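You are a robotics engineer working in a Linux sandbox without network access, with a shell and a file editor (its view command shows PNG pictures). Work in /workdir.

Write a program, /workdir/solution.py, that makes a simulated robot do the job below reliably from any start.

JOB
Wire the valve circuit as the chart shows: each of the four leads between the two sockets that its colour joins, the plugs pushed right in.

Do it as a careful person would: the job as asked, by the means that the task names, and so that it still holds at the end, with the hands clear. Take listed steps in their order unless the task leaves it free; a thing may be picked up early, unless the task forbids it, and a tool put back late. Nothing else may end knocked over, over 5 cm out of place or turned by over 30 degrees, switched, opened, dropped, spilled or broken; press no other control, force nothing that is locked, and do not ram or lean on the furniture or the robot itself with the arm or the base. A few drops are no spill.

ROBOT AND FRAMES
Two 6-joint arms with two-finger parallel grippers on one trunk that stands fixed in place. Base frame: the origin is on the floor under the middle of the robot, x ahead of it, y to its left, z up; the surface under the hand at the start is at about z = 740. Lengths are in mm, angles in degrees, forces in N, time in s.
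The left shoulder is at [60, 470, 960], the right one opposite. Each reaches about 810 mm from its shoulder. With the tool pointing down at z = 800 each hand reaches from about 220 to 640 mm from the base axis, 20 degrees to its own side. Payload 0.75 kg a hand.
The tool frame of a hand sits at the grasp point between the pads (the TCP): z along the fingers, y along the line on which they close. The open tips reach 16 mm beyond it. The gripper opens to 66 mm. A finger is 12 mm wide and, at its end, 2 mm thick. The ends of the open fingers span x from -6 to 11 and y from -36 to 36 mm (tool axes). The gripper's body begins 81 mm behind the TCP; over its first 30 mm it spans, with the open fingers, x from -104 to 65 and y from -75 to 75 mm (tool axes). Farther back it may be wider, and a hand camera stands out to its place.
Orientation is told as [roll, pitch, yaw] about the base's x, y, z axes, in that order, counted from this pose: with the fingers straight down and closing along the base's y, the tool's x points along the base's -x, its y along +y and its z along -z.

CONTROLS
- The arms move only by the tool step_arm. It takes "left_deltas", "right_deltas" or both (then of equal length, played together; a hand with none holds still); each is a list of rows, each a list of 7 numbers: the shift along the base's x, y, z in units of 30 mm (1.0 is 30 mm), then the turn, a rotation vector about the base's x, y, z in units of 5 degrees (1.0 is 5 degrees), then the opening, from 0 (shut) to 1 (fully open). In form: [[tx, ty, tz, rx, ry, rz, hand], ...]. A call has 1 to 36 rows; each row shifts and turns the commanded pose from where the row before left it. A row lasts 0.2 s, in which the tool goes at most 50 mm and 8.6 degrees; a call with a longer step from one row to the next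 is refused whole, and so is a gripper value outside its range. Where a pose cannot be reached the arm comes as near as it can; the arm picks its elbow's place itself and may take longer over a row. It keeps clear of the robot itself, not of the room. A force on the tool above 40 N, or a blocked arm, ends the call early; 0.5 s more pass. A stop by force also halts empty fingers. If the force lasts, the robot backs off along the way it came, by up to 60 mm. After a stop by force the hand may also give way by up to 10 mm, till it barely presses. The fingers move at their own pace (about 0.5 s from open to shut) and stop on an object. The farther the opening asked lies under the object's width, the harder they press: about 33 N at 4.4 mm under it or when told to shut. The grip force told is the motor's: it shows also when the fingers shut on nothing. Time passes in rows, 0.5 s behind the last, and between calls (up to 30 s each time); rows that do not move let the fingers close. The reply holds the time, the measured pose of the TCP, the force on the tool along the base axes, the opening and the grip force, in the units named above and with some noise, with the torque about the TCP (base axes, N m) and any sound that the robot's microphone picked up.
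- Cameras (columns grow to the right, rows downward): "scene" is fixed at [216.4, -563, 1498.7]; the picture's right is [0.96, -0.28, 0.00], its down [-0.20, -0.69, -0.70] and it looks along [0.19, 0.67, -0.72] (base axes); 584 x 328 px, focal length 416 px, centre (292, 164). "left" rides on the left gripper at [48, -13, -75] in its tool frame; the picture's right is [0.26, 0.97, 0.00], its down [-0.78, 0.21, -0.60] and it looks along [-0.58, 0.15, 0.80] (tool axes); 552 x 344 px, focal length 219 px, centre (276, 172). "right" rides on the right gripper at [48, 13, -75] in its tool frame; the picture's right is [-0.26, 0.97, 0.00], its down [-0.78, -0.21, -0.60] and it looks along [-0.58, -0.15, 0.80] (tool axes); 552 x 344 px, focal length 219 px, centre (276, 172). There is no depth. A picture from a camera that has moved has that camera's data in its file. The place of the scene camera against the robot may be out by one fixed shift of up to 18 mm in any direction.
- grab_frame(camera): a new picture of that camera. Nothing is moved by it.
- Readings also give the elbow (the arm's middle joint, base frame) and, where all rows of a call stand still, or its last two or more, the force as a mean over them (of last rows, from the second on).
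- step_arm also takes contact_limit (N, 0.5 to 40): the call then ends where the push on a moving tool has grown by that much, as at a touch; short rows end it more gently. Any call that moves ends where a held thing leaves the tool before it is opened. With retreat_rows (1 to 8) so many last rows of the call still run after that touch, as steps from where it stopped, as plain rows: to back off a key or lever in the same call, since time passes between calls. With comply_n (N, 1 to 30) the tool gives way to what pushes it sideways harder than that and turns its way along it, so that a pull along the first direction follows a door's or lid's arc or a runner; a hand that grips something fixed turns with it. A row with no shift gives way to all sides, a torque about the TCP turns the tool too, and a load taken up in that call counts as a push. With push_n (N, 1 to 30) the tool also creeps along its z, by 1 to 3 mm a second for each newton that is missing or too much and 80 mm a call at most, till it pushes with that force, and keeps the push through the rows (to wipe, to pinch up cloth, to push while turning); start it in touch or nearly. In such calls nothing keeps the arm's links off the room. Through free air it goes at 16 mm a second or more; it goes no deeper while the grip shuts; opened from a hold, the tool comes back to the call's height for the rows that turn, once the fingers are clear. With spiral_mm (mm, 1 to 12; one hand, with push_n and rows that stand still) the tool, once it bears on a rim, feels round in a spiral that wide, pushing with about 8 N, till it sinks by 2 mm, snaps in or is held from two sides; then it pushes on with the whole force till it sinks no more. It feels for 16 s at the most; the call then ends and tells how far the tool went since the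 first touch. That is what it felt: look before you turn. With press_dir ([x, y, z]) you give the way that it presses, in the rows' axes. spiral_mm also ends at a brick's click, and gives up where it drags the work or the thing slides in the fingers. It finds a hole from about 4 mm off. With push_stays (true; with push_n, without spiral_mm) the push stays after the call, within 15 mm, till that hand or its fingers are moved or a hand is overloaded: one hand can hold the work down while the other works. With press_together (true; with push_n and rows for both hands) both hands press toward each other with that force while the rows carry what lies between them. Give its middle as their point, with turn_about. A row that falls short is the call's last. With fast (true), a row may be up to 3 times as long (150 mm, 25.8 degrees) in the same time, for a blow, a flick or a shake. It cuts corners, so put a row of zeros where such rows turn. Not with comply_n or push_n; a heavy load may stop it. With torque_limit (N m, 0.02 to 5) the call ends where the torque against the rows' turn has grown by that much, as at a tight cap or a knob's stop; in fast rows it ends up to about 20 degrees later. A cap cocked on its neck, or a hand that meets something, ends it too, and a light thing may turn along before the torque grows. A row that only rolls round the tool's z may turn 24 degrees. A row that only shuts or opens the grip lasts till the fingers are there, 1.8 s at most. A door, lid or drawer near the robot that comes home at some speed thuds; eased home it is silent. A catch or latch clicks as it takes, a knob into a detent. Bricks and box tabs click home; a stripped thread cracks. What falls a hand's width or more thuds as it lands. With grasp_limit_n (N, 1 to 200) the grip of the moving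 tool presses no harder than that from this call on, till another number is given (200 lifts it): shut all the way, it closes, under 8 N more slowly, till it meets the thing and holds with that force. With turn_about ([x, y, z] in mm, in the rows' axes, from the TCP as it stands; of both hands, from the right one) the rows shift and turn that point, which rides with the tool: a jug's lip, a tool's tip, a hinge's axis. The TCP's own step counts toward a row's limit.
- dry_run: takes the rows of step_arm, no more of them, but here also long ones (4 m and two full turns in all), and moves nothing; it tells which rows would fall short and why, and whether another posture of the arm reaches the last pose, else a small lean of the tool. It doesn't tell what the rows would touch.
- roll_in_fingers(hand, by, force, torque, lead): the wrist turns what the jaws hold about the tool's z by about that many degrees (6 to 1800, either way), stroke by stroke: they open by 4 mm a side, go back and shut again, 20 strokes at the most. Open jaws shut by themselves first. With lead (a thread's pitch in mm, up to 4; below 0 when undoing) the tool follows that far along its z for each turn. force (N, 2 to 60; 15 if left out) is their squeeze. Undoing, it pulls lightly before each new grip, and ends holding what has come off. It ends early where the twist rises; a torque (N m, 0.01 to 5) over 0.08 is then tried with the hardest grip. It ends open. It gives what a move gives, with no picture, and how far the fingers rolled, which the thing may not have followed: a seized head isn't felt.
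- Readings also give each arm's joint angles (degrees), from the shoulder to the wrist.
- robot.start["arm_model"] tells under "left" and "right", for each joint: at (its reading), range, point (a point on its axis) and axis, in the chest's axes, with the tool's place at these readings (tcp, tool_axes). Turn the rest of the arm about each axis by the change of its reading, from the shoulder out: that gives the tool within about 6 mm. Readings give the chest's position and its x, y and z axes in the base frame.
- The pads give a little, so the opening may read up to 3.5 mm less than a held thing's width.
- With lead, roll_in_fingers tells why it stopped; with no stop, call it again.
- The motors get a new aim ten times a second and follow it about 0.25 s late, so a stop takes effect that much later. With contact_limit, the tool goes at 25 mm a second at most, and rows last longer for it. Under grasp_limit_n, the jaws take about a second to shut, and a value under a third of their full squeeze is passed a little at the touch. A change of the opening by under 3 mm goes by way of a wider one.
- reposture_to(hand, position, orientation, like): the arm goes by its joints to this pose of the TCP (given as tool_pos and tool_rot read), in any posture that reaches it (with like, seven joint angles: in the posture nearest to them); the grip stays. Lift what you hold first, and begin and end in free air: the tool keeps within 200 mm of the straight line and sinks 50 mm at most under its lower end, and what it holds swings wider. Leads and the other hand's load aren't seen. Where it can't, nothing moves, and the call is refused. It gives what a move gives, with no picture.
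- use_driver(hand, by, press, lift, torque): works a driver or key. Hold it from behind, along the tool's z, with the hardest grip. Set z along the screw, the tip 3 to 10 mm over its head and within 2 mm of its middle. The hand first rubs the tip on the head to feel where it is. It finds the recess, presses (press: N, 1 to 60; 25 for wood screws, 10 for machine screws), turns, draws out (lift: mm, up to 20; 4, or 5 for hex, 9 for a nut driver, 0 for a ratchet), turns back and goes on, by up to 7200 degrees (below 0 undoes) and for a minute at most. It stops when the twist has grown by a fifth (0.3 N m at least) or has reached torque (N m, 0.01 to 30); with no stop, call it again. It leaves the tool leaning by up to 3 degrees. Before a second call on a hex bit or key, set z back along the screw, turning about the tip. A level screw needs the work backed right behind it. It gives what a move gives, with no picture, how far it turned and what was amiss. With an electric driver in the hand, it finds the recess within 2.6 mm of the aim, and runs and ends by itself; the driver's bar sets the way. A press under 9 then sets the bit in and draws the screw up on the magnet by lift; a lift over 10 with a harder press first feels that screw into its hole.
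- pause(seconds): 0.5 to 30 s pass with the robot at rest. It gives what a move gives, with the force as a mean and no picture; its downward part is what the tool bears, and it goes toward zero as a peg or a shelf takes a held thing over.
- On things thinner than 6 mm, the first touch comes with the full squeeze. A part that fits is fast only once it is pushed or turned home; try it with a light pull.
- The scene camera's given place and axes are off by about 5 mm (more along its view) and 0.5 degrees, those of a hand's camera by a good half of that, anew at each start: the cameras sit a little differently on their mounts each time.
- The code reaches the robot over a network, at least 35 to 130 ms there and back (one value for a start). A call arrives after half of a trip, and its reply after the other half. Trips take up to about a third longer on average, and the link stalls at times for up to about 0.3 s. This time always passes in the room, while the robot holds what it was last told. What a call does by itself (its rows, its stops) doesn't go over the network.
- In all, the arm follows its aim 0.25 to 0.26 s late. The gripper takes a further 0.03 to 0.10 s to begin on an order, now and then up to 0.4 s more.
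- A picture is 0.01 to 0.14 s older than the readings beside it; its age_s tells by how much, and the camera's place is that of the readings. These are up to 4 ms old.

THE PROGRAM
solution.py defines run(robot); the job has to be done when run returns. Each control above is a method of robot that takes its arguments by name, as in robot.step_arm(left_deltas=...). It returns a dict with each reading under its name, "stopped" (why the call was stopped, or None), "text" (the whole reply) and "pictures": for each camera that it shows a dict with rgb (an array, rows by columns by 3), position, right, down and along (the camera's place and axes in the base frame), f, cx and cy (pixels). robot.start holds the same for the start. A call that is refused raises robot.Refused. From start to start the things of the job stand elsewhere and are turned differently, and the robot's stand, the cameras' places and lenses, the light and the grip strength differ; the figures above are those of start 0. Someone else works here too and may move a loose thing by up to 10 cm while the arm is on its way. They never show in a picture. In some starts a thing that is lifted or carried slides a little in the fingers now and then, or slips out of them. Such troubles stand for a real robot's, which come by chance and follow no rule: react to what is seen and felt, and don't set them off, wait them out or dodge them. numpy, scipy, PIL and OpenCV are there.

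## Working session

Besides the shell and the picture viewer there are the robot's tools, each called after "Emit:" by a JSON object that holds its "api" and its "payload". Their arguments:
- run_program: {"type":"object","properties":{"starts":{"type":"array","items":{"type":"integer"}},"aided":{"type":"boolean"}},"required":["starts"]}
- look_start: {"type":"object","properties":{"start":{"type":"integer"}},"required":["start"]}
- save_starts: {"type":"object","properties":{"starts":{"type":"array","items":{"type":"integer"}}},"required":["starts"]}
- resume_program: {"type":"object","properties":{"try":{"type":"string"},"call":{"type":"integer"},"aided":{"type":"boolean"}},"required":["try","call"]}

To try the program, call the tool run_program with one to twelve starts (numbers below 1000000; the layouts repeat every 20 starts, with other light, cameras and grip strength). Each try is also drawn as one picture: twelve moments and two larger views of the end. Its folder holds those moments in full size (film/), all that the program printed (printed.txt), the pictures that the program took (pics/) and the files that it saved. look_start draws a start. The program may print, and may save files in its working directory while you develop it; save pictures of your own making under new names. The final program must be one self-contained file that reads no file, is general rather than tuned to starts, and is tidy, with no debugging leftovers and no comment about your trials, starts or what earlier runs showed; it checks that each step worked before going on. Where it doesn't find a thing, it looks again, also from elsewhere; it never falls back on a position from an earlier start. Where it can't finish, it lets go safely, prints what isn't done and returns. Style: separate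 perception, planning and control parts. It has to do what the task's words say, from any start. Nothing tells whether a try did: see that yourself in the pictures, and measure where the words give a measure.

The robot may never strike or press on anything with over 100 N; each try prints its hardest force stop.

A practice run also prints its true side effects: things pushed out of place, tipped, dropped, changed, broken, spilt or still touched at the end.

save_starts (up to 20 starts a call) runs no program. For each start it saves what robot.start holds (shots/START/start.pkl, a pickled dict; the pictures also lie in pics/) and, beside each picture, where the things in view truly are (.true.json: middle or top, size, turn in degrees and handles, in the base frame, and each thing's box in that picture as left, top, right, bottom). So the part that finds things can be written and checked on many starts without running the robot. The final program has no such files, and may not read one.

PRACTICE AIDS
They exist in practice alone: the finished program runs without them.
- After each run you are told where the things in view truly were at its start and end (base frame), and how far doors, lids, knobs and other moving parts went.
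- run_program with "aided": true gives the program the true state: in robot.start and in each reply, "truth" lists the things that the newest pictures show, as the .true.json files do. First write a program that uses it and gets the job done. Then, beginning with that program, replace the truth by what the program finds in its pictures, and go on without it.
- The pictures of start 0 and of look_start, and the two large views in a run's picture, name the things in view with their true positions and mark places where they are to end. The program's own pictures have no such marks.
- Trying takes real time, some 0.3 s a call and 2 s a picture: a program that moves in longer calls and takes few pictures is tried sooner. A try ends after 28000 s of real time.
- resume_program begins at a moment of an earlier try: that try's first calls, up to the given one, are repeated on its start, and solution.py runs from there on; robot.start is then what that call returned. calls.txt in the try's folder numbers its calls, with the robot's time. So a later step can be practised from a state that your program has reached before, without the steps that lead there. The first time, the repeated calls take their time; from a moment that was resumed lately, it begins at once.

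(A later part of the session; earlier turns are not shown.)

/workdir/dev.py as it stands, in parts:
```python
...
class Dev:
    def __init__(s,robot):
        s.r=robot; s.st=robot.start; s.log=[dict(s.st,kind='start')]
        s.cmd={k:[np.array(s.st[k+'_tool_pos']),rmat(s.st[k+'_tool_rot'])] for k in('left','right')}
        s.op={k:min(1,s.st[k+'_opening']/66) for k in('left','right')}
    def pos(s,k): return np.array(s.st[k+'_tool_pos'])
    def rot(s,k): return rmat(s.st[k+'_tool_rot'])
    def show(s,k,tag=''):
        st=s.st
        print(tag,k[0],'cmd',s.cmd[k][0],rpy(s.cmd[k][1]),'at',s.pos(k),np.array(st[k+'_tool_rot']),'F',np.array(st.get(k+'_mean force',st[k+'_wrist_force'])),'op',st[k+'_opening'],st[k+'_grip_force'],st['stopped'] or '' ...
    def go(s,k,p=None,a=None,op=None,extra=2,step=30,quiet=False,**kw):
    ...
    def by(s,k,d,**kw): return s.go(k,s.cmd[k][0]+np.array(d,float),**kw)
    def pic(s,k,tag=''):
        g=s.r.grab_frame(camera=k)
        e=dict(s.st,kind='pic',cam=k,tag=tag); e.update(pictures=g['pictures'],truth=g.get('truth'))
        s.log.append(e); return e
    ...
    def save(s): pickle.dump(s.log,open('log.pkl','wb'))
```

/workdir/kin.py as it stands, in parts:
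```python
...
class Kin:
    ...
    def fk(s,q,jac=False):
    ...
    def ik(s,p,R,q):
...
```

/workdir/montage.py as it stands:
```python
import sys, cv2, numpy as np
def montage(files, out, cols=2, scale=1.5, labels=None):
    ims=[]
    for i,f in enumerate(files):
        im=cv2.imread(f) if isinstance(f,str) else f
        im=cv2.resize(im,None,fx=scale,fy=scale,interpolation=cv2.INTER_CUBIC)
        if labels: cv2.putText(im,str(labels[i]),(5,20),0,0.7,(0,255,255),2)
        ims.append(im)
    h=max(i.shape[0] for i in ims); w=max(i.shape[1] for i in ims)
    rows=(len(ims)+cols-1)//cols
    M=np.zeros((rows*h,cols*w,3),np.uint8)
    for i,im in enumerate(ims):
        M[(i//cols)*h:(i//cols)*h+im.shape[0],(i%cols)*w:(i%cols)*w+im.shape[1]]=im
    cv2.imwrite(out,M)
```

Emit:
{"api": "run_program", "payload": {"starts": [4]}}

```text
start 4: the program ran to its end; ended at 64 s after 59 calls; force stops 0; side effects: none; picture: runs/005_start4/film.png
truly, at the start (base frame, mm): red lead middle [268.0, -24.0, 744.0]; red plug middle [400.0, -45.0, 747.0], turned -102.0 degrees; red plug middle [376.0, -85.0, 746.0], turned -108.0 degrees; black lead middle [398.0, 237.0, 743.0]; black plug middle [496.0, 321.0, 746.0], turned -60.0 degrees; black plug middle [520.0, 279.0, 746.0], turned -60.0 degrees; green lead middle [266.0, -270.0, 743.0]; green plug middle [366.0, -188.0, 746.0], turned -61.0 degrees; green plug middle [389.0, -230.0, 746.0], turned -61.0 degrees; blue lead middle [289.0, 9.0, 744.0]; blue plug middle [401.0, 72.0, 746.0], turned -72.0 degrees; blue plug middle [417.0, 27.0, 746.0], turned -70.0 degrees; end cap middle [330.0, 427.0, 764.0], turned -20.0 degrees; small piston middle [447.0, 429.0, 755.0], turned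 -90.0 degrees; wiring chart middle [734.0, 19.0, 893.0], turned -96.0 degrees
truly, at the end (base frame, mm): red lead middle [268.0, -24.0, 744.0]; red plug middle [400.0, -45.0, 747.0], turned -102.0 degrees; red plug middle [376.0, -85.0, 746.0], turned -108.0 degrees; black lead middle [398.0, 237.0, 743.0]; black plug middle [496.0, 321.0, 746.0], turned -60.0 degrees; black plug middle [520.0, 279.0, 746.0], turned -60.0 degrees; green lead middle [266.0, -270.0, 743.0]; green plug middle [366.0, -188.0, 746.0], turned -61.0 degrees; green plug middle [389.0, -230.0, 746.0], turned -61.0 degrees; blue lead middle [289.0, 9.0, 744.0]; blue plug middle [401.0, 72.0, 746.0], turned -72.0 degrees; blue plug middle [417.0, 27.0, 746.0], turned -70.0 degrees; wiring chart middle [734.0, 19.0, 893.0], turned -96.0 degrees
.81 -1.66  9.48  1.54 -2.74  1.93] lag [-0.31  3.16 -7.98 -0.04  4.24 -0.43] [ 3.3 -5.   0.1] 41.0
1.25 [ 1.52 -1.78 10.77  1.34 -3.83  1.8 ] lag [-0.27  3.03 -9.52 -0.09  5.08 -0.55] [  8.1 -13.3  -2.6] 41.9
1 [ 1.04 -2.04 10.78  1.25 -4.17  1.51] lag [-0.04  3.04 -9.78 -0.25  5.17 -0.51] [  7.  -10.2  -1.9] 43.0
0.75 [ 0.96 -2.43  8.7   1.07 -3.18  1.39] lag [-0.21  3.18 -7.95 -0.32  3.93 -0.64] [-0.4  0.9 -0.1] 44.1
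0.5 [ 0.75 -3.31 11.35  0.69 -5.12  1.34] lag [ -0.25   3.81 -10.85  -0.19   5.62  -0.84] [-2.8  3.4 -0.7] 45.2
0.25 [ 0.52 -3.4  10.48  0.26 -5.46  1.15] lag [ -0.27   3.65 -10.23  -0.01   5.71  -0.9 ] [  7.8 -11.1  -1. ] 46.2
0 [ 0.29 -3.78 10.57  0.12 -5.33  0.91] lag [ -0.29   3.78 -10.57  -0.12   5.33  -0.91] [-3.1  4.1 -1. ] 47.1
-0.25 [-0.01 -3.77 10.35 -0.2  -5.88  0.72] lag [ -0.24   3.52 -10.6   -0.05   5.63  -0.97] [ 1.5 -3.7 -2.5] 48.1
-0.5 [-0.26 -4.07 10.24 -0.46 -6.31  0.54] lag [ -0.24   3.57 -10.74  -0.04   5.81  -1.04] [ 1.9 -3.6 -2. ] 49.1
-0.75 [-0.64 -4.22  9.89 -0.77 -6.24  0.23] lag [ -0.11   3.47 -10.64   0.02   5.49  -0.98] [-0.5  0.  -2.7] 50.0
-1 [-0.7  -4.69  9.09 -1.08 -6.06  0.2 ] lag [ -0.3    3.69 -10.09   0.08   5.06  -1.2 ] [-4.7  4.1 -1.3] 51.0
-1 [-0.72 -4.57  8.8  -1.07 -5.89  0.16] lag [-0.28  3.57 -9.8   0.07  4.89 -1.16] [-4.1  4.9 -1.8] 52.0
-0.75 [-0.7  -4.71  8.68 -0.66 -5.51 -0.1 ] lag [-0.05  3.96 -9.43 -0.09  4.76 -0.65] [-6.   7.6 -0.1] 53.0
-0.5 [-0.73 -4.51  9.67 -0.7  -5.99 -0.04] lag [  0.23   4.01 -10.17   0.2    5.49  -0.46] [ 1.1 -0.4 -0.8] 54.0
-0.25 [-0.46 -4.48 10.2  -0.24 -5.64  0.25] lag [  0.21   4.23 -10.45  -0.01   5.39  -0.5 ] [-4.9  6.6 -0.7] 54.9
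0 [-0.26 -4.55 10.12 -0.07 -5.22  0.32] lag [  0.26   4.55 -10.12   0.07   5.22  -0.32] [-7.2 10.  -0.2] 55.9
0.25 [-0.01 -3.51  8.47  0.25 -3.85  0.45] lag [ 0.26  3.76 -8.22 -0.    4.1  -0.2 ] [-6.6 10.3  0.5] 56.9
0.5 [ 0.45 -2.85  8.8   0.28 -4.02  0.73] lag [ 0.05  3.35 -8.3   0.22  4.52 -0.23] [ 5.5 -7.1  0.2] 57.9
0.75 [ 0.59 -3.12  9.76  0.63 -3.82  0.91] lag [ 0.16  3.87 -9.01  0.12  4.57 -0.16] [-6.4  8.7  0.2] 59.1
1 [ 0.63 -2.84  9.69  1.08 -3.44  1.02] lag [ 0.37  3.84 -8.69 -0.08  4.44 -0.02] [-4.5  6.6 -0.1] 60.0
-2 [-1.91 -5.11  7.23 -1.87 -6.48 -1.22] lag [-0.09  3.11 -9.23 -0.13  4.48 -0.78] [-2.   3.3 -2.5] 61.4
2 [ 1.96 -2.07 11.05  1.89 -3.16  2.15] lag [ 0.04  4.07 -9.05  0.11  5.16 -0.15] [ 4.6 -6.6  0.4] 63.0
0 [-0.03 -2.5   8.54  0.11 -4.22  0.87] lag [ 0.03  2.5  -8.54 -0.11  4.22 -0.87] [ 0.9 -1.1 -2.7] 64.1
```

```bash
cd /workdir; cat runs/005_*/printed.txt | cut -c1-170
```

```text
 r cmd [ 330. -300. 1000.] [0. 0. 0.] at [ 330.8 -299.2 1001. ] [0.  0.5 0. ] F [4.18 3.35 0.79] op 66.1 0.0  2.1
 l cmd [450. 100. 840.] [  0. -10.   0.] at [445.5 102.6 838.6] [ 0.1 -9.6 -0.4] F [-5.4   5.8   0.52] op 13.5 0.0  4.7
0 [ 0.05 -0.64  1.4   0.26 -0.47 -0.38] lag [-0.05  0.64 -1.4  -0.26  0.47  0.38] [-5.9  5.4  0.1] 5.7
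0 [ 0.07 -0.64  1.41  0.17 -0.53 -0.31] lag [-0.07  0.64 -1.41 -0.17  0.53  0.31] [-5.1  6.1  1.1] 6.7
2 [1.72 0.61 3.63 2.02 0.8  1.49] lag [ 0.28  1.39 -1.63 -0.02  1.2   0.51] [ 1.5 -0.6  2. ] 7.8
2 [1.72 0.61 3.69 2.02 0.74 1.5 ] lag [ 0.28  1.39 -1.69 -0.02  1.26  0.5 ] [ 0.9 -1.3  1.4] 8.8
1.75 [1.71 0.56 3.81 1.86 0.66 1.38] lag [ 0.04  1.19 -2.06 -0.11  1.09  0.37] [-0.7  0.7  1.2] 9.7
1.5 [1.55 0.6  3.46 1.77 0.77 1.44] lag [-0.05  0.9  -1.96 -0.27  0.73  0.06] [-5.1  5.6  0.1] 10.7
1.25 [1.38 0.62 3.29 1.47 0.29 1.42] lag [-0.13  0.63 -2.04 -0.22  0.96 -0.17] [-2.1  0.6 -0.1] 11.7
1 [1.04 0.61 3.23 1.47 0.01 0.79] lag [-0.04  0.39 -2.23 -0.47  0.99  0.21] [-3.2  3.4 -0.4] 12.6
0.75 [1.07 0.55 2.88 0.82 0.02 0.82] lag [-0.32  0.2  -2.13 -0.07  0.73 -0.07] [-2.3  3.1 -2.1] 13.6
0.5 [ 0.72  0.52  2.9   0.54 -0.47  0.73] lag [-0.22 -0.02 -2.4  -0.04  0.97 -0.23] [-1.8  2.4 -1.8] 14.5
0.25 [ 0.47  0.56  2.5   0.58 -0.76  0.62] lag [-0.22 -0.31 -2.25 -0.33  1.01 -0.37] [-0.1  0.7 -2.3] 15.5
0 [ 0.21  0.47  1.87  0.19 -1.    0.09] lag [-0.21 -0.47 -1.87 -0.19  1.   -0.09] [ 2.  -3.3 -2.7] 16.5
-0.25 [-0.04  0.54  1.47 -0.03 -0.89  0.02] lag [-0.21 -0.79 -1.72 -0.22  0.64 -0.27] [-1.8  0.2 -3.4] 17.4
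-0.5 [-0.29  0.04  1.39 -0.27 -1.42 -0.36] lag [-0.21 -0.54 -1.89 -0.23  0.92 -0.14] [ 0.8 -1.5 -3.5] 18.4
-0.75 [-0.63 -0.16  1.12 -0.35 -1.61 -0.52] lag [-0.12 -0.59 -1.87 -0.4   0.86 -0.23] [ 2.4 -3.  -2.9] 19.3
-1 [-0.7  -0.42  1.02 -0.88 -1.9  -0.76] lag [-0.3  -0.58 -2.02 -0.12  0.9  -0.24] [ 0.5 -1.8 -3. ] 20.3
-1 [-0.77 -0.46  1.02 -0.88 -2.16 -0.83] lag [-0.23 -0.54 -2.02 -0.12  1.16 -0.17] [ 2.3 -3.1 -3. ] 21.3
-0.75 [-0.77 -0.42  0.89 -0.64 -1.85 -0.77] lag [ 0.02 -0.33 -1.64 -0.11  1.1   0.02] [ 5.4 -5.2 -0.9] 22.2
-0.5 [-0.76 -0.46  0.92 -0.22 -1.35 -0.78] lag [ 0.26 -0.04 -1.42 -0.28  0.85  0.28] [ 2.2 -1.5 -0.7] 23.2
-0.25 [-0.48 -0.51  1.   -0.13 -0.86 -0.64] lag [ 0.23  0.26 -1.25 -0.12  0.61  0.39] [-1.   1.7 -0.1] 24.1
0 [-0.14 -0.47  1.03 -0.18 -0.89 -0.27] lag [ 0.14  0.47 -1.03  0.18  0.89  0.27] [ 3.1 -2.5  1. ] 25.1
0.25 [ 0.06 -0.44  1.11  0.18 -0.59  0.16] lag [ 0.19  0.69 -0.86  0.07  0.84  0.09] [ 0.5 -0.4  0.9] 26.1
0.5 [ 0.24 -0.24  1.44  0.63  0.08  0.26] lag [ 0.26  0.74 -0.94 -0.13  0.42  0.24] [-2.5  2.6  1.9] 27.0
0.75 [ 0.44 -0.13  1.59  0.86  0.03  0.28] lag [ 0.31  0.88 -0.84 -0.11  0.72  0.47] [ 1.1 -0.7  2.4] 28.0
1 [ 0.86 -0.02  2.35  0.87  0.04  0.57] lag [ 0.14  1.02 -1.35  0.13  0.96  0.43] [ 1.6 -1.4  2.7] 28.9
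-2 [-1.8  -1.33  0.16 -1.8  -3.01 -1.54] lag [-0.2  -0.67 -2.16 -0.2   1.01 -0.46] [-0.4  0.9 -3.6] 30.3
2 [1.64 0.73 3.41 2.02 0.92 1.7 ] lag [ 0.36  1.27 -1.41 -0.02  1.08  0.3 ] [ 1.8 -1.6  2.1] 31.6
0 [-0.13  0.5   1.94  0.3  -0.59  0.2 ] lag [ 0.13 -0.5  -1.94 -0.3   0.59 -0.2 ] [-0.8  0.2 -3.4] 32.8
 l cmd [450. -20. 840.] [  0. -10.   0.] at [448.3 -16.  838.7] [ -0.2 -10.1   0.2] F [-3.77  4.92  1.67] op 13.5 0.0  34.8
0 [-0.07 -2.18  7.86 -0.1  -4.28  0.12] lag [ 0.07  2.18 -7.86  0.1   4.28 -0.12] [  8.2 -10.8  -1.7] 35.8
0 [-0.09 -2.03  7.53 -0.01 -4.04  0.07] lag [ 0.09  2.03 -7.53  0.01  4.04 -0.07] [ 8.5 -9.8 -1.5] 36.7
2 [ 1.95 -1.94 11.06  1.91 -2.82  1.94] lag [ 0.05  3.94 -9.06  0.09  4.82  0.06] [-1.4  1.9 -0.1] 38.0
2 [ 1.97 -2.1  11.35  1.91 -2.95  1.96] lag [ 0.03  4.1  -9.35  0.09  4.95  0.04] [-1.7  5.2 -0.5] 39.0
1.75 [ 1.94 -1.79  9.73  1.89 -2.12  2.01] lag [-0.19  3.54 -7.98 -0.14  3.87 -0.26] [-6.8  8.6  1.4] 39.9
1.5 [ 1.81 -1.66  9.48  1.54 -2.74  1.93] lag [-0.31  3.16 -7.98 -0.04  4.24 -0.43] [ 3.3 -5.   0.1] 41.0
1.25 [ 1.52 -1.78 10.77  1.34 -3.83  1.8 ] lag [-0.27  3.03 -9.52 -0.09  5.08 -0.55] [  8.1 -13.3  -2.6] 41.9
1 [ 1.04 -2.04 10.78  1.25 -4.17  1.51] lag [-0.04  3.04 -9.78 -0.25  5.17 -0.51] [  7.  -10.2  -1.9] 43.0
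0.75 [ 0.96 -2.43  8.7   1.07 -3.18  1.39] lag [-0.21  3.18 -7.95 -0.32  3.93 -0.64] [-0.4  0.9 -0.1] 44.1
0.5 [ 0.75 -3.31 11.35  0.69 -5.12  1.34] lag [ -0.25   3.81 -10.85  -0.19   5.62  -0.84] [-2.8  3.4 -0.7] 45.2
0.25 [ 0.52 -3.4  10.48  0.26 -5.46  1.15] lag [ -0.27   3.65 -10.23  -0.01   5.71  -0.9 ] [  7.8 -11.1  -1. ] 46.2
0 [ 0.29 -3.78 10.57  0.12 -5.33  0.91] lag [ -0.29   3.78 -10.57  -0.12   5.33  -0.91] [-3.1  4.1 -1. ] 47.1
-0.25 [-0.01 -3.77 10.35 -0.2  -5.88  0.72] lag [ -0.24   3.52 -10.6   -0.05   5.63  -0.97] [ 1.5 -3.7 -2.5] 48.1
-0.5 [-0.26 -4.07 10.24 -0.46 -6.31  0.54] lag [ -0.24   3.57 -10.74  -0.04   5.81  -1.04] [ 1.9 -3.6 -2. ] 49.1
-0.75 [-0.64 -4.22  9.89 -0.77 -6.24  0.23] lag [ -0.11   3.47 -10.64   0.02   5.49  -0.98] [-0.5  0.  -2.7] 50.0
-1 [-0.7  -4.69  9.09 -1.08 -6.06  0.2 ] lag [ -0.3    3.69 -10.09   0.08   5.06  -1.2 ] [-4.7  4.1 -1.3] 51.0
-1 [-0.72 -4.57  8.8  -1.07 -5.89  0.16] lag [-0.28  3.57 -9.8   0.07  4.89 -1.16] [-4.1  4.9 -1.8] 52.0
-0.75 [-0.7  -4.71  8.68 -0.66 -5.51 -0.1 ] lag [-0.05  3.96 -9.43 -0.09  4.76 -0.65] [-6.   7.6 -0.1] 53.0
-0.5 [-0.73 -4.51  9.67 -0.7  -5.99 -0.04] lag [  0.23   4.01 -10.17   0.2    5.49  -0.46] [ 1.1 -0.4 -0.8] 54.0
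-0.25 [-0.46 -4.48 10.2  -0.24 -5.64  0.25] lag [  0.21   4.23 -10.45  -0.01   5.39  -0.5 ] [-4.9  6.6 -0.7] 54.9
0 [-0.26 -4.55 10.12 -0.07 -5.22  0.32] lag [  0.26   4.55 -10.12   0.07   5.22  -0.32] [-7.2 10.  -0.2] 55.9
0.25 [-0.01 -3.51  8.47  0.25 -3.85  0.45] lag [ 0.26  3.76 -8.22 -0.    4.1  -0.2 ] [-6.6 10.3  0.5] 56.9
0.5 [ 0.45 -2.85  8.8   0.28 -4.02  0.73] lag [ 0.05  3.35 -8.3   0.22  4.52 -0.23] [ 5.5 -7.1  0.2] 57.9
0.75 [ 0.59 -3.12  9.76  0.63 -3.82  0.91] lag [ 0.16  3.87 -9.01  0.12  4.57 -0.16] [-6.4  8.7  0.2] 59.1
1 [ 0.63 -2.84  9.69  1.08 -3.44  1.02] lag [ 0.37  3.84 -8.69 -0.08  4.44 -0.02] [-4.5  6.6 -0.1] 60.0
-2 [-1.91 -5.11  7.23 -1.87 -6.48 -1.22] lag [-0.09  3.11 -9.23 -0.13  4.48 -0.78] [-2.   3.3 -2.5] 61.4
2 [ 1.96 -2.07 11.05  1.89 -3.16  2.15] lag [ 0.04  4.07 -9.05  0.11  5.16 -0.15] [ 4.6 -6.6  0.4] 63.0
0 [-0.03 -2.5   8.54  0.11 -4.22  0.87] lag [ 0.03  2.5  -8.54 -0.11  4.22 -0.87] [ 0.9 -1.1 -2.7] 64.1
```

```bash
cd /workdir; cat > solution.py <<'E'
import sys; sys.path.insert(0,'/workdir')
from dev import *
from kin import *
def run(robot):
    np.set_printoptions(precision=2,suppress=True,linewidth=200)
    d=Dev(robot)
    d.go('right',[330,-300,1000],[0,0,0])
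    L='left'; K=Kin(robot.start['arm_model'][L])
    def qm(): return K.ik(d.pos(L),d.rot(L),np.array(d.st[L+'_joint angles'])[K.idx])
    def rep(t):
        q=qm(); J=K.fk(q,True)[2].copy(); J[:3]*=180/np.pi/1000
        w=np.r_[d.st.get(L+'_mean force',d.st[L+'_wrist_force']),d.st[L+'_torque']]
        print(t,d.pos(L)-d.cmd[L][0],np.array(d.st[L+'_tool_rot']),'tau',-J.T@w)
    d.go(L,[400,170,820],[0,-10,0],0.2)
    for i in range(3): d.go(L,extra=1,quiet=True); rep('zero')
    for i in range(6): d.by(L,[0.01,0,0],extra=3,quiet=True); rep('tiny')
    for i in range(14): d.by(L,[2,0,0],extra=3,quiet=True); rep('x2')
    for i in range(6): d.by(L,[10,0,0],extra=3,quiet=True,step=1); rep('x10 slow')
    for i in range(4):
        d.by(L,[-40,0,0],extra=1,quiet=True); d.by(L,[40,0,0],extra=3,quiet=True); rep('rep')
    for i in range(4):
        d.by(L,[-40,0,0],extra=1,quiet=True); d.by(L,[40,0,0],extra=3,quiet=True,step=3); rep('rep slow')
    d.save()
E
```

```text
(no output)
```

Emit:
{"api": "run_program", "payload": {"starts": [4]}}

```text
start 4: the program ran to its end; ended at 85 s after 47 calls; force stops 0; side effects: none; picture: runs/006_start4/film.png
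truly, at the start (base frame, mm): red lead middle [268.0, -24.0, 744.0]; red plug middle [400.0, -45.0, 747.0], turned -102.0 degrees; red plug middle [376.0, -85.0, 746.0], turned -108.0 degrees; black lead middle [398.0, 237.0, 743.0]; black plug middle [496.0, 321.0, 746.0], turned -60.0 degrees; black plug middle [520.0, 279.0, 746.0], turned -60.0 degrees; green lead middle [266.0, -270.0, 743.0]; green plug middle [366.0, -188.0, 746.0], turned -61.0 degrees; green plug middle [389.0, -230.0, 746.0], turned -61.0 degrees; blue lead middle [289.0, 9.0, 744.0]; blue plug middle [401.0, 72.0, 746.0], turned -72.0 degrees; blue plug middle [417.0, 27.0, 746.0], turned -70.0 degrees; end cap middle [330.0, 427.0, 764.0], turned -20.0 degrees; small piston middle [447.0, 429.0, 755.0], turned -90.0 degrees; wiring chart middle [734.0, 19.0, 893.0], turned -96.0 degrees
truly, at the end (base frame, mm): red lead middle [268.0, -24.0, 744.0]; red plug middle [400.0, -45.0, 747.0], turned -102.0 degrees; red plug middle [376.0, -85.0, 746.0], turned -108.0 degrees; black lead middle [398.0, 237.0, 743.0]; black plug middle [496.0, 321.0, 746.0], turned -60.0 degrees; black plug middle [520.0, 279.0, 746.0], turned -60.0 degrees; green lead middle [266.0, -270.0, 743.0]; green plug middle [366.0, -188.0, 746.0], turned -61.0 degrees; green plug middle [389.0, -230.0, 746.0], turned -61.0 degrees; blue lead middle [289.0, 9.0, 744.0]; blue plug middle [401.0, 72.0, 746.0], turned -72.0 degrees; blue plug middle [417.0, 27.0, 746.0], turned -70.0 degrees; coil spring middle [493.0, 429.0, 752.0], turned 50.0 degrees; small piston middle [447.0, 429.0, 755.0], turned -90.0 degrees; wiring chart middle [734.0, 19.0, 893.0], turned -96.0 degrees; end cap middle [330.0, 427.0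, 764.0], turned -20.0 degrees
 0.04 0.06 0.02]
tiny [-1.36  1.5   4.5 ] [ -0.6 -10.3  -0.4] tau [0.01 0.71 0.57 0.03 0.11 0.02]
x2 [-3.36  1.6   4.3 ] [ -0.6 -10.3  -0.4] tau [-0.04  0.53 -0.22 -0.05 -0.32 -0.  ]
x2 [-4.76  2.8   2.  ] [ -0.4 -10.1  -0.2] tau [ 0.09 -0.04 -1.6  -0.08 -0.99 -0.01]
x2 [-5.46  3.1   1.1 ] [ -0.3 -10.   -0.2] tau [ 0.01 -0.42 -2.22 -0.16 -1.24 -0.07]
x2 [-5.66  2.9   1.3 ] [ -0.2 -10.   -0.2] tau [ 0.12 -0.47 -2.13 -0.1  -1.2  -0.04]
x2 [-6.26  3.5   1.4 ] [ -0.2 -10.   -0.2] tau [-0.11 -0.39 -2.12 -0.2  -1.19 -0.06]
x2 [-6.06  3.    1.7 ] [ -0.2 -10.   -0.2] tau [-0.05 -0.52 -2.21 -0.18 -1.19 -0.06]
x2 [-6.56  3.2   1.4 ] [ -0.2 -10.   -0.2] tau [-0.03 -0.53 -2.21 -0.17 -1.2  -0.06]
x2 [-6.36  3.7   1.7 ] [ -0.2 -10.   -0.2] tau [-0.03 -0.43 -2.14 -0.16 -1.2  -0.03]
x2 [-7.06  3.8   1.9 ] [ -0.2 -10.   -0.2] tau [ 0.1  -0.4  -2.19 -0.11 -1.24 -0.05]
x2 [-6.16  3.4   2.1 ] [ -0.2 -10.   -0.2] tau [ 0.04 -0.51 -2.18 -0.13 -1.19 -0.04]
x2 [-6.56  2.9   1.4 ] [ -0.2 -10.   -0.2] tau [ 0.06 -0.56 -2.16 -0.12 -1.19 -0.05]
x2 [-6.26  3.3   1.2 ] [ -0.2 -10.   -0.2] tau [-0.18 -0.37 -2.19 -0.2  -1.24 -0.05]
x2 [-5.86  2.9   0.9 ] [ -0.2 -10.   -0.2] tau [-0.06 -0.55 -2.3  -0.17 -1.26 -0.05]
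x2 [-6.26  2.9   1.3 ] [ -0.2 -10.   -0.2] tau [-0.06 -0.48 -2.22 -0.1  -1.26 -0.01]
x10 slow [-6.36  3.6   1.1 ] [-0.2 -9.9 -0.2] tau [-0.18 -0.68 -2.35 -0.15 -1.28  0.01]
x10 slow [-6.16  3.    1.6 ] [-0.3 -9.9 -0.1] tau [-0.05 -0.44 -2.25 -0.21 -1.31 -0.11]
x10 slow [-6.56  2.4   0.4 ] [-0.3 -9.8 -0.2] tau [ 0.04 -0.48 -2.25 -0.15 -1.33 -0.04]
x10 slow [-5.86  2.7   0.3 ] [-0.3 -9.8 -0.2] tau [ 0.09 -0.38 -2.27 -0.11 -1.4  -0.04]
x10 slow [-6.76  2.9   1.  ] [-0.3 -9.8 -0.2] tau [ 0.02 -0.51 -2.29 -0.13 -1.38 -0.06]
x10 slow [-6.56  2.1  -0.4 ] [-0.3 -9.8 -0.2] tau [-0.11 -0.58 -2.47 -0.11 -1.51 -0.02]
rep [-5.06  3.6  -1.1 ] [-0.3 -9.8 -0.1] tau [ 0.03 -0.63 -2.22 -0.12 -1.34 -0.05]
rep [-4.66  4.1   0.1 ] [-0.2 -9.8  0. ] tau [ 0.27 -0.72 -2.42 -0.05 -1.46 -0.05]
rep [-6.46  3.8  -0.7 ] [-0.3 -9.8 -0.1] tau [ 0.15 -0.44 -2.17 -0.07 -1.33 -0.05]
rep [-5.56  5.7  -0.6 ] [-0.3 -9.8  0. ] tau [ 0.23 -0.52 -2.27 -0.05 -1.38 -0.05]
rep slow [-6.36  3.3   0.1 ] [-0.3 -9.8 -0.2] tau [ 0.08 -0.61 -2.36 -0.03 -1.42  0.01]
rep slow [-4.76  3.8  -0.4 ] [-0.2 -9.8 -0.1] tau [-0.04 -0.56 -2.37 -0.14 -1.45 -0.04]
rep slow [-4.26  2.8   0.5 ] [-0.2 -9.8 -0.2] tau [ 0.09 -0.7  -2.45 -0.09 -1.49 -0.05]
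rep slow [-3.56  2.6  -0.7 ] [-0.3 -9.8 -0.1] tau [-0.04 -0.78 -2.56 -0.16 -1.52 -0.05]
```

```bash
cd /workdir; head -18 runs/006_*/printed.txt | cut -c1-170
```

```text
 r cmd [ 330. -300. 1000.] [0. 0. 0.] at [ 330.8 -299.5 1001.1] [-0.1  0.5 -0.1] F [4.22 3.29 0.79] op 66.1 0.0  2.2
 l cmd [400. 170. 820.] [  0. -10.   0.] at [399.6 169.5 826.4] [ -0.8 -10.4  -0.6] F [ 1.19 -0.96  2.11] op 13.5 0.0  4.9
zero [-0.5 -0.3  6.2] [ -0.8 -10.4  -0.6] tau [-0.2   1.2   0.99  0.04  0.21  0.05]
zero [-0.6 -0.2  6. ] [ -0.8 -10.4  -0.6] tau [-0.07  1.09  0.96  0.06  0.21  0.04]
zero [-0.5  0.   5.7] [ -0.8 -10.4  -0.6] tau [-0.01  1.05  0.82  0.08  0.15  0.06]
tiny [-0.41  0.4   5.4 ] [ -0.7 -10.4  -0.4] tau [-0.03  0.85  0.71  0.05  0.11  0.03]
tiny [-0.72  0.7   5.4 ] [ -0.7 -10.4  -0.4] tau [0.03 0.92 0.9  0.05 0.24 0.02]
tiny [-0.93  0.8   5.1 ] [ -0.7 -10.3  -0.4] tau [-0.05  0.89  0.85  0.05  0.23  0.04]
tiny [-1.04  1.    4.9 ] [ -0.6 -10.3  -0.4] tau [0.04 0.87 0.74 0.09 0.15 0.04]
tiny [-1.25  1.3   4.7 ] [ -0.6 -10.3  -0.4] tau [0.06 0.74 0.53 0.04 0.06 0.02]
tiny [-1.36  1.5   4.5 ] [ -0.6 -10.3  -0.4] tau [0.01 0.71 0.57 0.03 0.11 0.02]
x2 [-3.36  1.6   4.3 ] [ -0.6 -10.3  -0.4] tau [-0.04  0.53 -0.22 -0.05 -0.32 -0.  ]
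x2 [-4.76  2.8   2.  ] [ -0.4 -10.1  -0.2] tau [ 0.09 -0.04 -1.6  -0.08 -0.99 -0.01]
x2 [-5.46  3.1   1.1 ] [ -0.3 -10.   -0.2] tau [ 0.01 -0.42 -2.22 -0.16 -1.24 -0.07]
x2 [-5.66  2.9   1.3 ] [ -0.2 -10.   -0.2] tau [ 0.12 -0.47 -2.13 -0.1  -1.2  -0.04]
x2 [-6.26  3.5   1.4 ] [ -0.2 -10.   -0.2] tau [-0.11 -0.39 -2.12 -0.2  -1.19 -0.06]
x2 [-6.06  3.    1.7 ] [ -0.2 -10.   -0.2] tau [-0.05 -0.52 -2.21 -0.18 -1.19 -0.06]
x2 [-6.56  3.2   1.4 ] [ -0.2 -10.   -0.2] tau [-0.03 -0.53 -2.21 -0.17 -1.2  -0.06]
```

```bash
cd /workdir; cat > solution.py <<'E'
import sys; sys.path.insert(0,'/workdir')
from dev import *
from kin import *
def run(robot):
    d=Dev(robot)
    poses=[([330,120,950],[0,-25,0]),([300,100,880],[0,-45,0]),([380,150,880],[0,-45,0]),([400,60,860],[0,-50,0]),([380,280,880],[0,-35,-35]),([450,300,830],[0,-20,-45]),
           ([460,170,830],[0,-45,0]),([460,150,790],[0,-10,0]),([460,80,790],[0,-10,0]),([440,20,790],[15,-20,0]),([380,80,790],[0,-10,0]),([340,0,800],[0,-10,25]),([330,180,800],[0,-10,-25]),([360,60,830],[0,-35,20]),([300,130,860],[0,0,0]),([350,100,900],[0,-30,0])]
    for k,s,o in (('left',1,'right'),('right',-1,'left')):
        d.go(o,[280,-s*380,1000],[0,0,0],quiet=True)
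        for p,a in poses:
            d.go(k,[p[0],s*p[1],p[2]],[-s*a[0],a[1],s*a[2]],1,quiet=True,extra=1); d.pic(k)
        d.go(k,[300,s*200,980],[0,0,0],quiet=True)
    d.pic('scene')
    d.save()
E
```

```text
(no output)
```

Emit:
{"api": "run_program", "payload": {"starts": [0,2,9], "aided": true}}

```text
start 0: the program ran to its end; ended at 70 s after 69 calls; force stops 0; side effects: none; picture: runs/007_start0/film.png
truly, at the start (base frame, mm): red lead middle [374.0, -108.0, 744.0]; red plug middle [471.0, -23.0, 746.0], turned -56.0 degrees; red plug middle [495.0, -64.0, 746.0], turned -57.0 degrees; black lead middle [271.0, 211.0, 743.0]; black plug middle [398.0, 186.0, 746.0], turned -112.0 degrees; black plug middle [380.0, 142.0, 746.0], turned -112.0 degrees; green lead middle [300.0, -195.0, 743.0]; green plug middle [425.0, -170.0, 747.0], turned -95.0 degrees; green plug middle [428.0, -223.0, 746.0], turned -90.0 degrees; blue lead middle [347.0, 27.0, 743.0]; blue plug middle [464.0, 82.0, 746.0], turned -76.0 degrees; blue plug middle [476.0, 36.0, 746.0], turned -76.0 degrees; end cap middle [330.0, 427.0, 764.0], turned -20.0 degrees; small piston middle [447.0, 429.0, 755.0], turned -90.0 degrees; end cap middle [330.0, 485.0, 764.0], turned -55.0 degrees; cap stand middle [330.0, 485.0, 752.0], turned -90.0 degrees
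truly, at the end (base frame, mm): red lead middle [374.0, -108.0, 744.0]; red plug middle [471.0, -23.0, 746.0], turned -56.0 degrees; red plug middle [495.0, -64.0, 746.0], turned -57.0 degrees; black lead middle [271.0, 211.0, 743.0]; black plug middle [398.0, 186.0, 746.0], turned -112.0 degrees; black plug middle [380.0, 142.0, 746.0], turned -112.0 degrees; green lead middle [300.0, -195.0, 743.0]; green plug middle [425.0, -170.0, 747.0], turned -95.0 degrees; green plug middle [428.0, -223.0, 746.0], turned -90.0 degrees; blue lead middle [347.0, 27.0, 743.0]; blue plug middle [464.0, 82.0, 746.0], turned -76.0 degrees; blue plug middle [476.0, 36.0, 746.0], turned -76.0 degrees; end cap middle [330.0, 427.0, 764.0], turned -20.0 degrees; end cap middle [330.0, 485.0, 764.0], turned -55.0 degrees; cap stand middle [330.0, 485.0, 752.0], turned -90.0 degrees; end cap middle [330.0, 543.0, 764.0], turned -90.0 degrees

start 2: the program ran to its end; ended at 69 s after 69 calls; force stops 0; side effects: none; picture: runs/007_start2/film.png
truly, at the start (base frame, mm): red lead middle [362.0, -90.0, 743.0]; red plug middle [474.0, -26.0, 746.0], turned -71.0 degrees; red plug middle [490.0, -71.0, 746.0], turned -71.0 degrees; black lead middle [418.0, 340.0, 743.0]; black plug middle [540.0, 381.0, 746.0], turned -82.0 degrees; black plug middle [547.0, 333.0, 746.0], turned -82.0 degrees; green lead middle [302.0, -184.0, 743.0]; green plug middle [416.0, -122.0, 746.0], turned -72.0 degrees; green plug middle [431.0, -168.0, 746.0], turned -72.0 degrees; blue lead middle [365.0, 162.0, 743.0]; blue plug middle [483.0, 110.0, 746.0], turned -125.0 degrees; blue plug middle [456.0, 70.0, 746.0], turned -125.0 degrees; end cap middle [330.0, 477.0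, 764.0], turned -20.0 degrees; small piston middle [447.0, 479.0, 755.0], turned -90.0 degrees; end cap middle [330.0, 535.0, 764.0], turned -55.0 degrees; cap stand middle [330.0, 535.0, 752.0], turned -90.0 degrees
truly, at the end (base frame, mm): red lead middle [362.0, -90.0, 743.0]; red plug middle [474.0, -26.0, 746.0], turned -71.0 degrees; red plug middle [490.0, -71.0, 746.0], turned -71.0 degrees; black lead middle [418.0, 340.0, 743.0]; black plug middle [540.0, 381.0, 746.0], turned -82.0 degrees; black plug middle [547.0, 333.0, 746.0], turned -82.0 degrees; green lead middle [302.0, -184.0, 743.0]; green plug middle [416.0, -122.0, 746.0], turned -72.0 degrees; green plug middle [431.0, -168.0, 746.0], turned -72.0 degrees; blue lead middle [365.0, 162.0, 743.0]; blue plug middle [483.0, 110.0, 746.0], turned -125.0 degrees; blue plug middle [456.0, 70.0, 746.0], turned -125.0 degrees; coil spring middle [493.0, 479.0, 752.0], turned 50.0 degrees; small parts tray middle [470.0, 525.0, 744.0], turned -90.0 degrees; coil spring middle [493.0, 525.0, 752.0], turned -20.0 degrees

start 9: the program ran to its end; ended at 71 s after 69 calls; force stops 0; side effects: none; picture: runs/007_start9/film.png
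truly, at the start (base frame, mm): red lead middle [318.0, -185.0, 743.0]; red plug middle [429.0, -120.0, 746.0], turned -70.0 degrees; red plug middle [445.0, -165.0, 746.0], turned -70.0 degrees; black lead middle [313.0, 160.0, 743.0]; black plug middle [441.0, 177.0, 746.0], turned -93.0 degrees; black plug middle [438.0, 129.0, 746.0], turned -93.0 degrees; green lead middle [364.0, -325.0, 743.0]; green plug middle [488.0, -287.0, 746.0], turned -84.0 degrees; green plug middle [493.0, -335.0, 746.0], turned -84.0 degrees; blue lead middle [382.0, -45.0, 743.0]; blue plug middle [473.0, 47.0, 746.0], turned -55.0 degrees; blue plug middle [500.0, 8.0, 746.0], turned -55.0 degrees; end cap middle [330.0, 327.0, 764.0], turned -20.0 degrees; wiring chart middle [735.0, -27.0, 893.0], turned -89.0 degrees
truly, at the end (base frame, mm): red lead middle [318.0, -185.0, 743.0]; red plug middle [429.0, -120.0, 746.0], turned -70.0 degrees; red plug middle [445.0, -165.0, 746.0], turned -70.0 degrees; black lead middle [313.0, 160.0, 743.0]; black plug middle [441.0, 177.0, 746.0], turned -93.0 degrees; black plug middle [438.0, 129.0, 746.0], turned -93.0 degrees; green lead middle [364.0, -325.0, 743.0]; green plug middle [488.0, -287.0, 746.0], turned -84.0 degrees; green plug middle [493.0, -335.0, 746.0], turned -84.0 degrees; blue lead middle [382.0, -45.0, 743.0]; blue plug middle [473.0, 47.0, 746.0], turned -55.0 degrees; blue plug middle [500.0, 8.0, 746.0], turned -55.0 degrees; end cap middle [330.0, 327.0, 764.0], turned -20.0 degrees; cap stand middle [330.0, 385.0, 752.0], turned -90.0 degrees; large piston middle [447.0, 375.0, 755.0], turned -90.0 degrees; large piston middle [447.0, 421.0, 755.0], turned -90.0 degrees
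```

```bash
cd /workdir; cat > pics.py <<'E'
import sys,pickle,glob,cv2,numpy as np
from montage import montage
def rundir(run):
    run=str(run); a=run.split('_')
    return glob.glob(f'/workdir/runs/{int(a[0]):03d}_'+(f'start{a[1]}' if len(a)>1 else '*'))[0]
def load(run): return pickle.load(open(rundir(run)+'/log.pkl','rb'))
def piclist(log): return [e for e in log if e['kind']=='pic']
def upright(e): 
    im=e['pictures'][e['cam']]['rgb']
    return np.ascontiguousarray(im[::-1,::-1,::-1] if e['cam']!='scene' else im[...,::-1])
if __name__=='__main__':
    P=piclist(load(sys.argv[1])); idx=eval(sys.argv[2]) if len(sys.argv)>2 and sys.argv[2]!='all' else range(len(P))
    cols=int(sys.argv[3]) if len(sys.argv)>3 else 3; sc=float(sys.argv[4]) if len(sys.argv)>4 else 1.0
    montage([upright(P[i]) for i in idx],'/workdir/view/p.png',cols,sc,[f"{i} {P[i]['tag']}" for i in idx])
E
python3 pics.py 7_0 "[0,1,2,3,6,7,14,15,17,18,19,22]" 3 1.0
```

```text
(no output)
```

View /workdir/view/p.png

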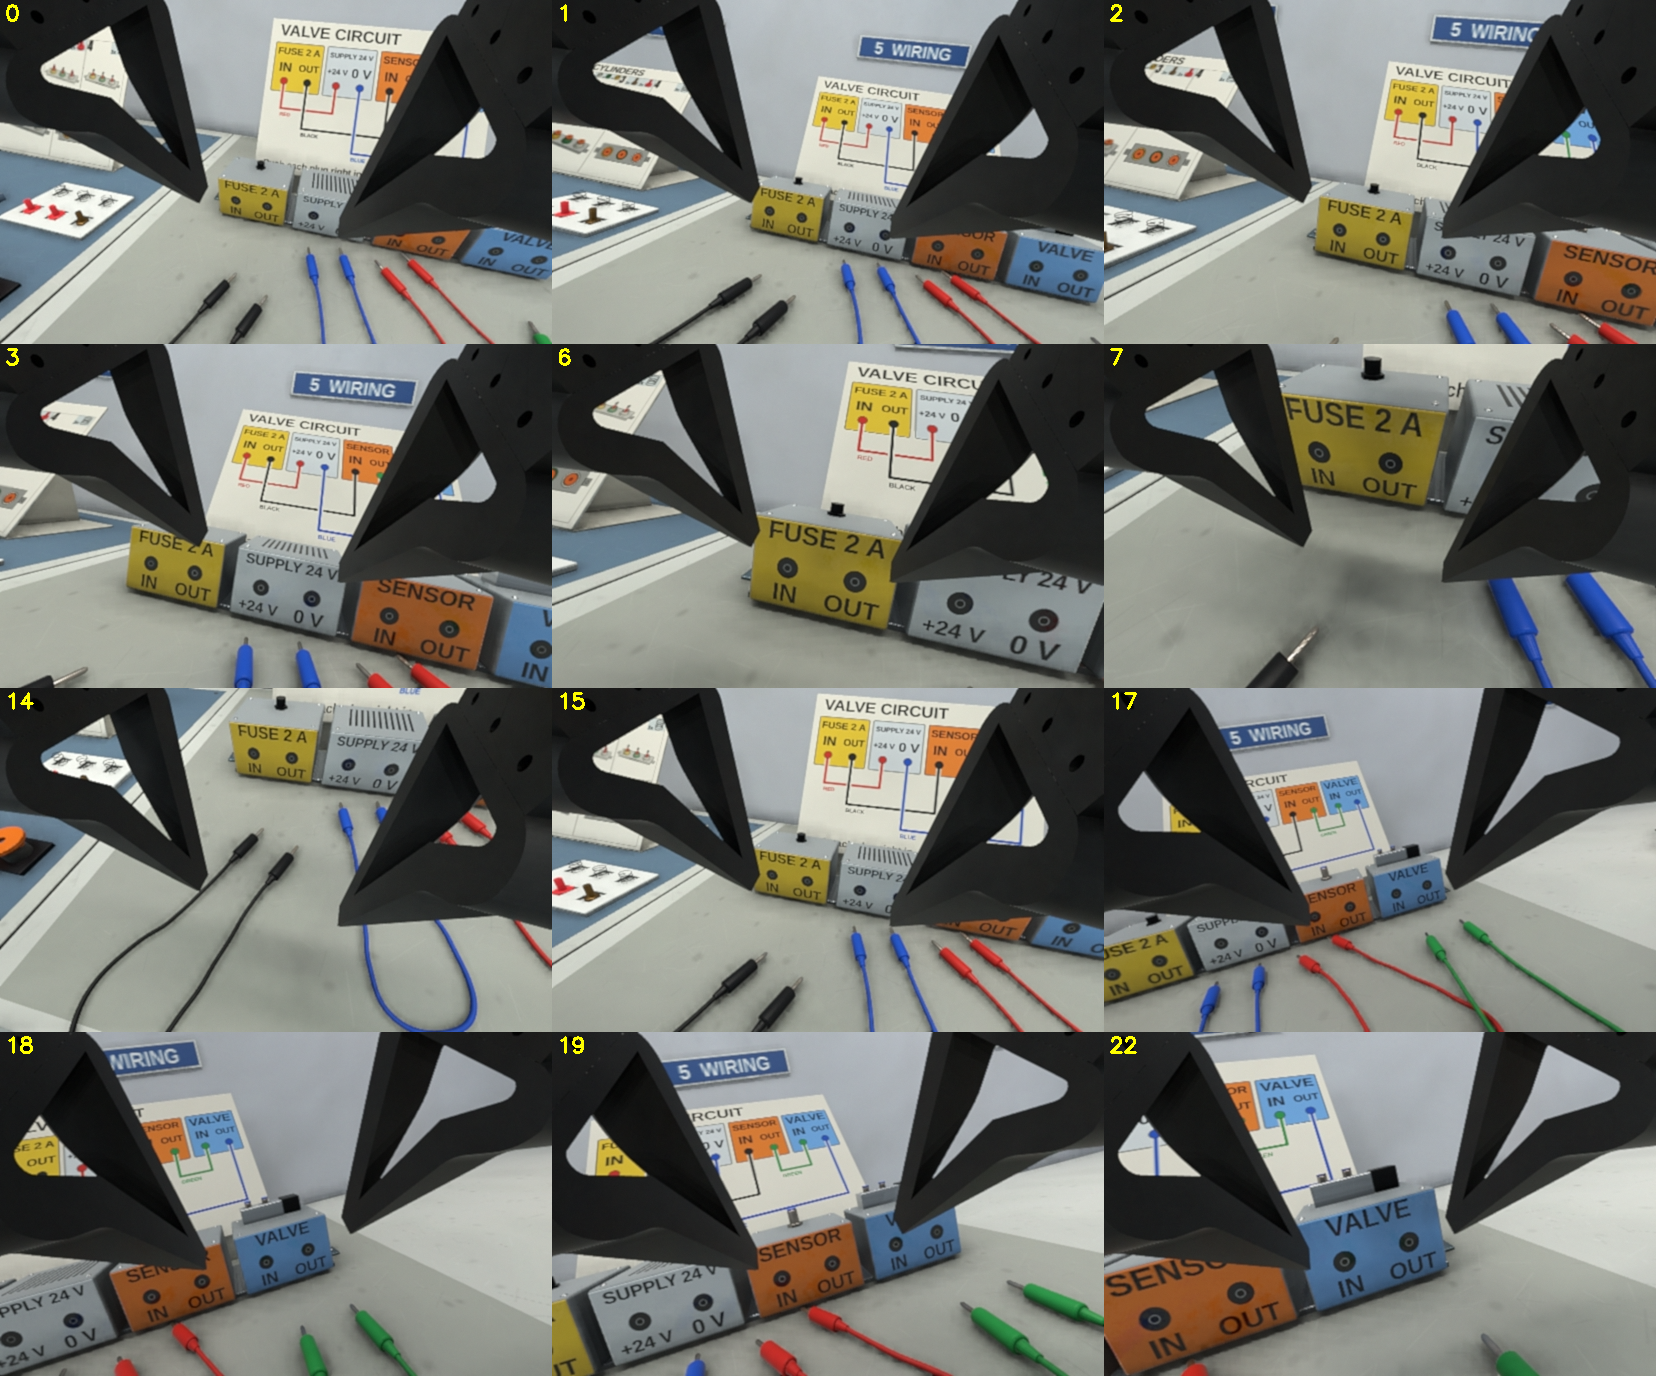

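```bash
cd /workdir; cat > meas.py <<'E'
from pics import *
from scipy.optimize import least_squares
from scipy.spatial.transform import Rotation as Rot
np.set_printoptions(precision=2,suppress=True,linewidth=200)
P=piclist(load('7_0'))
seeds={1:{0:(217,211),1:(249,218),2:(298,228),3:(333,235),5:(425,254),6:(484,267),7:(528,276)},
3:{0:(151,220),1:(194,229),2:(260,243),3:(312,254),4:(389,272),5:(449,285)},
6:{0:(235,223),1:(302,237),2:(408,259),3:(492,277)},
2:{0:(236,230),1:(279,239),2:(344,253),3:(394,263),4:(469,279),5:(527,291)},
7:{0:(214,109),1:(286,119)},14:{0:(254,65),1:(291,70),2:(348,77),3:(391,82)},15:{0:(219,187),1:(255,193),2:(308,202)}}
obs=[]
for i,s in seeds.items():
    g=upright(P[i]).max(2).astype(np.float32)
    for k,(x,y) in s.items():
        r=22
        pa=cv2.resize(cv2.getRectSubPix(g,(2*r+1,2*r+1),(x,y)),None,fx=4,fy=4,interpolation=cv2.INTER_CUBIC)
        lo=np.percentile(pa[80:100,80:100],30); hi=np.percentile(pa,75)
        m=(pa<(lo+hi)/2).astype(np.uint8)
        cs,_=cv2.findContours(m,cv2.RETR_EXTERNAL,cv2.CHAIN_APPROX_NONE)
        c=[c for c in cs if cv2.pointPolygonTest(c,(90,90),False)>0][0]
        (cx,cy),ax,an=cv2.fitEllipse(c)
        u=x-r+(cx+.5)/4-.5; v=y-r+(cy+.5)/4-.5
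        obs.append((i,k,551-u+.5,343-v+.5,max(ax)/4))
def cam(i):
    p=P[i]['pictures']['left']; return p['position'],np.array([p['right'],p['down'],p['along']])
ids=list(seeds)
def un(x):
    o=x[:3]; d=np.array([np.sin(x[3]),-np.cos(x[3]),0]); us=np.r_[0,x[4:11]]
    return o,d,us,x[11:].reshape(-1,6)
def res(x):
    o,d,us,E=un(x); r=[]
    for i,k,u,v,_ in obs:
        c,R=cam(i); e=E[ids.index(i)]+E[-1]
        X=R@Rot.from_rotvec(e[3:],degrees=True).as_matrix().T@(o+d*us[k]-c-e[:3])
        r+=[(219.1*X[0]/X[2]+276-u)/.2,(219.1*X[1]/X[2]+172-v)/.2]
    return np.r_[r,(E[:-1]/[2,2,2,.7,.7,.7]).ravel(),E[-1]/[8,8,8,4,4,4]]
x0=np.r_[540,170,775,0,40,100,140,200,240,300,340,np.zeros(6*len(ids)+6)]
s=least_squares(res,x0); o,d,us,E=un(s.x); print(o,d,us,np.diff(us)); print(E); print(np.abs(s.fun[:2*len(obs)]).max()*.2)
# rectify
ims=[]
for i in (3,6):
    c,R=cam(i); e=E[ids.index(i)]+E[-1]
    U,V=np.meshgrid(np.arange(-40,190,1/6),np.arange(45,-45,-1/6))
    X=(o+d*U[...,None]+np.array([0,0,1])*V[...,None]-c-e[:3])@(R@Rot.from_rotvec(e[3:],degrees=True).as_matrix().T).T
    im=cv2.remap(P[i]['pictures']['left']['rgb'][...,::-1],(219.1*X[...,0]/X[...,2]+275.5).astype('f'),(219.1*X[...,1]/X[...,2]+171.5).astype('f'),cv2.INTER_CUBIC)
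    for u in range(-40,190,10): im[::6,(u+40)*6]=(0,0,255)
    for v in range(-40,45,10): im[(45-v)*6,::6]=(0,0,255)
    ims.append(im)
cv2.imwrite('view/z.png',np.vstack(ims))
E
python3 meas.py
```

```text
[525.33 212.77 769.76] [-0.08 -1.    0.  ] [  0.    54.11 127.87 180.22 245.54 290.65 355.55 402.27] [54.11 73.76 52.36 65.31 45.11 64.91 46.71]
[[  9.88  13.93  -3.39  -0.2   -0.38  -0.83]
 [  3.8   -5.64  -3.05   1.18   0.41   2.12]
 [ -3.63   7.59   1.84  -0.6    0.11  -1.51]
 [ -4.41 -11.15   2.36   1.5   -0.23   2.4 ]
 [ -0.25  -2.54  -1.39  -0.65   0.41  -0.66]
 [ -4.1   -1.09   2.94  -1.35  -0.25  -1.11]
 [ -1.3   -1.11   0.69   0.23   0.04  -0.46]
 [ -0.     0.01  -0.     3.3    3.01  -2.02]]
5.65646801660634
```

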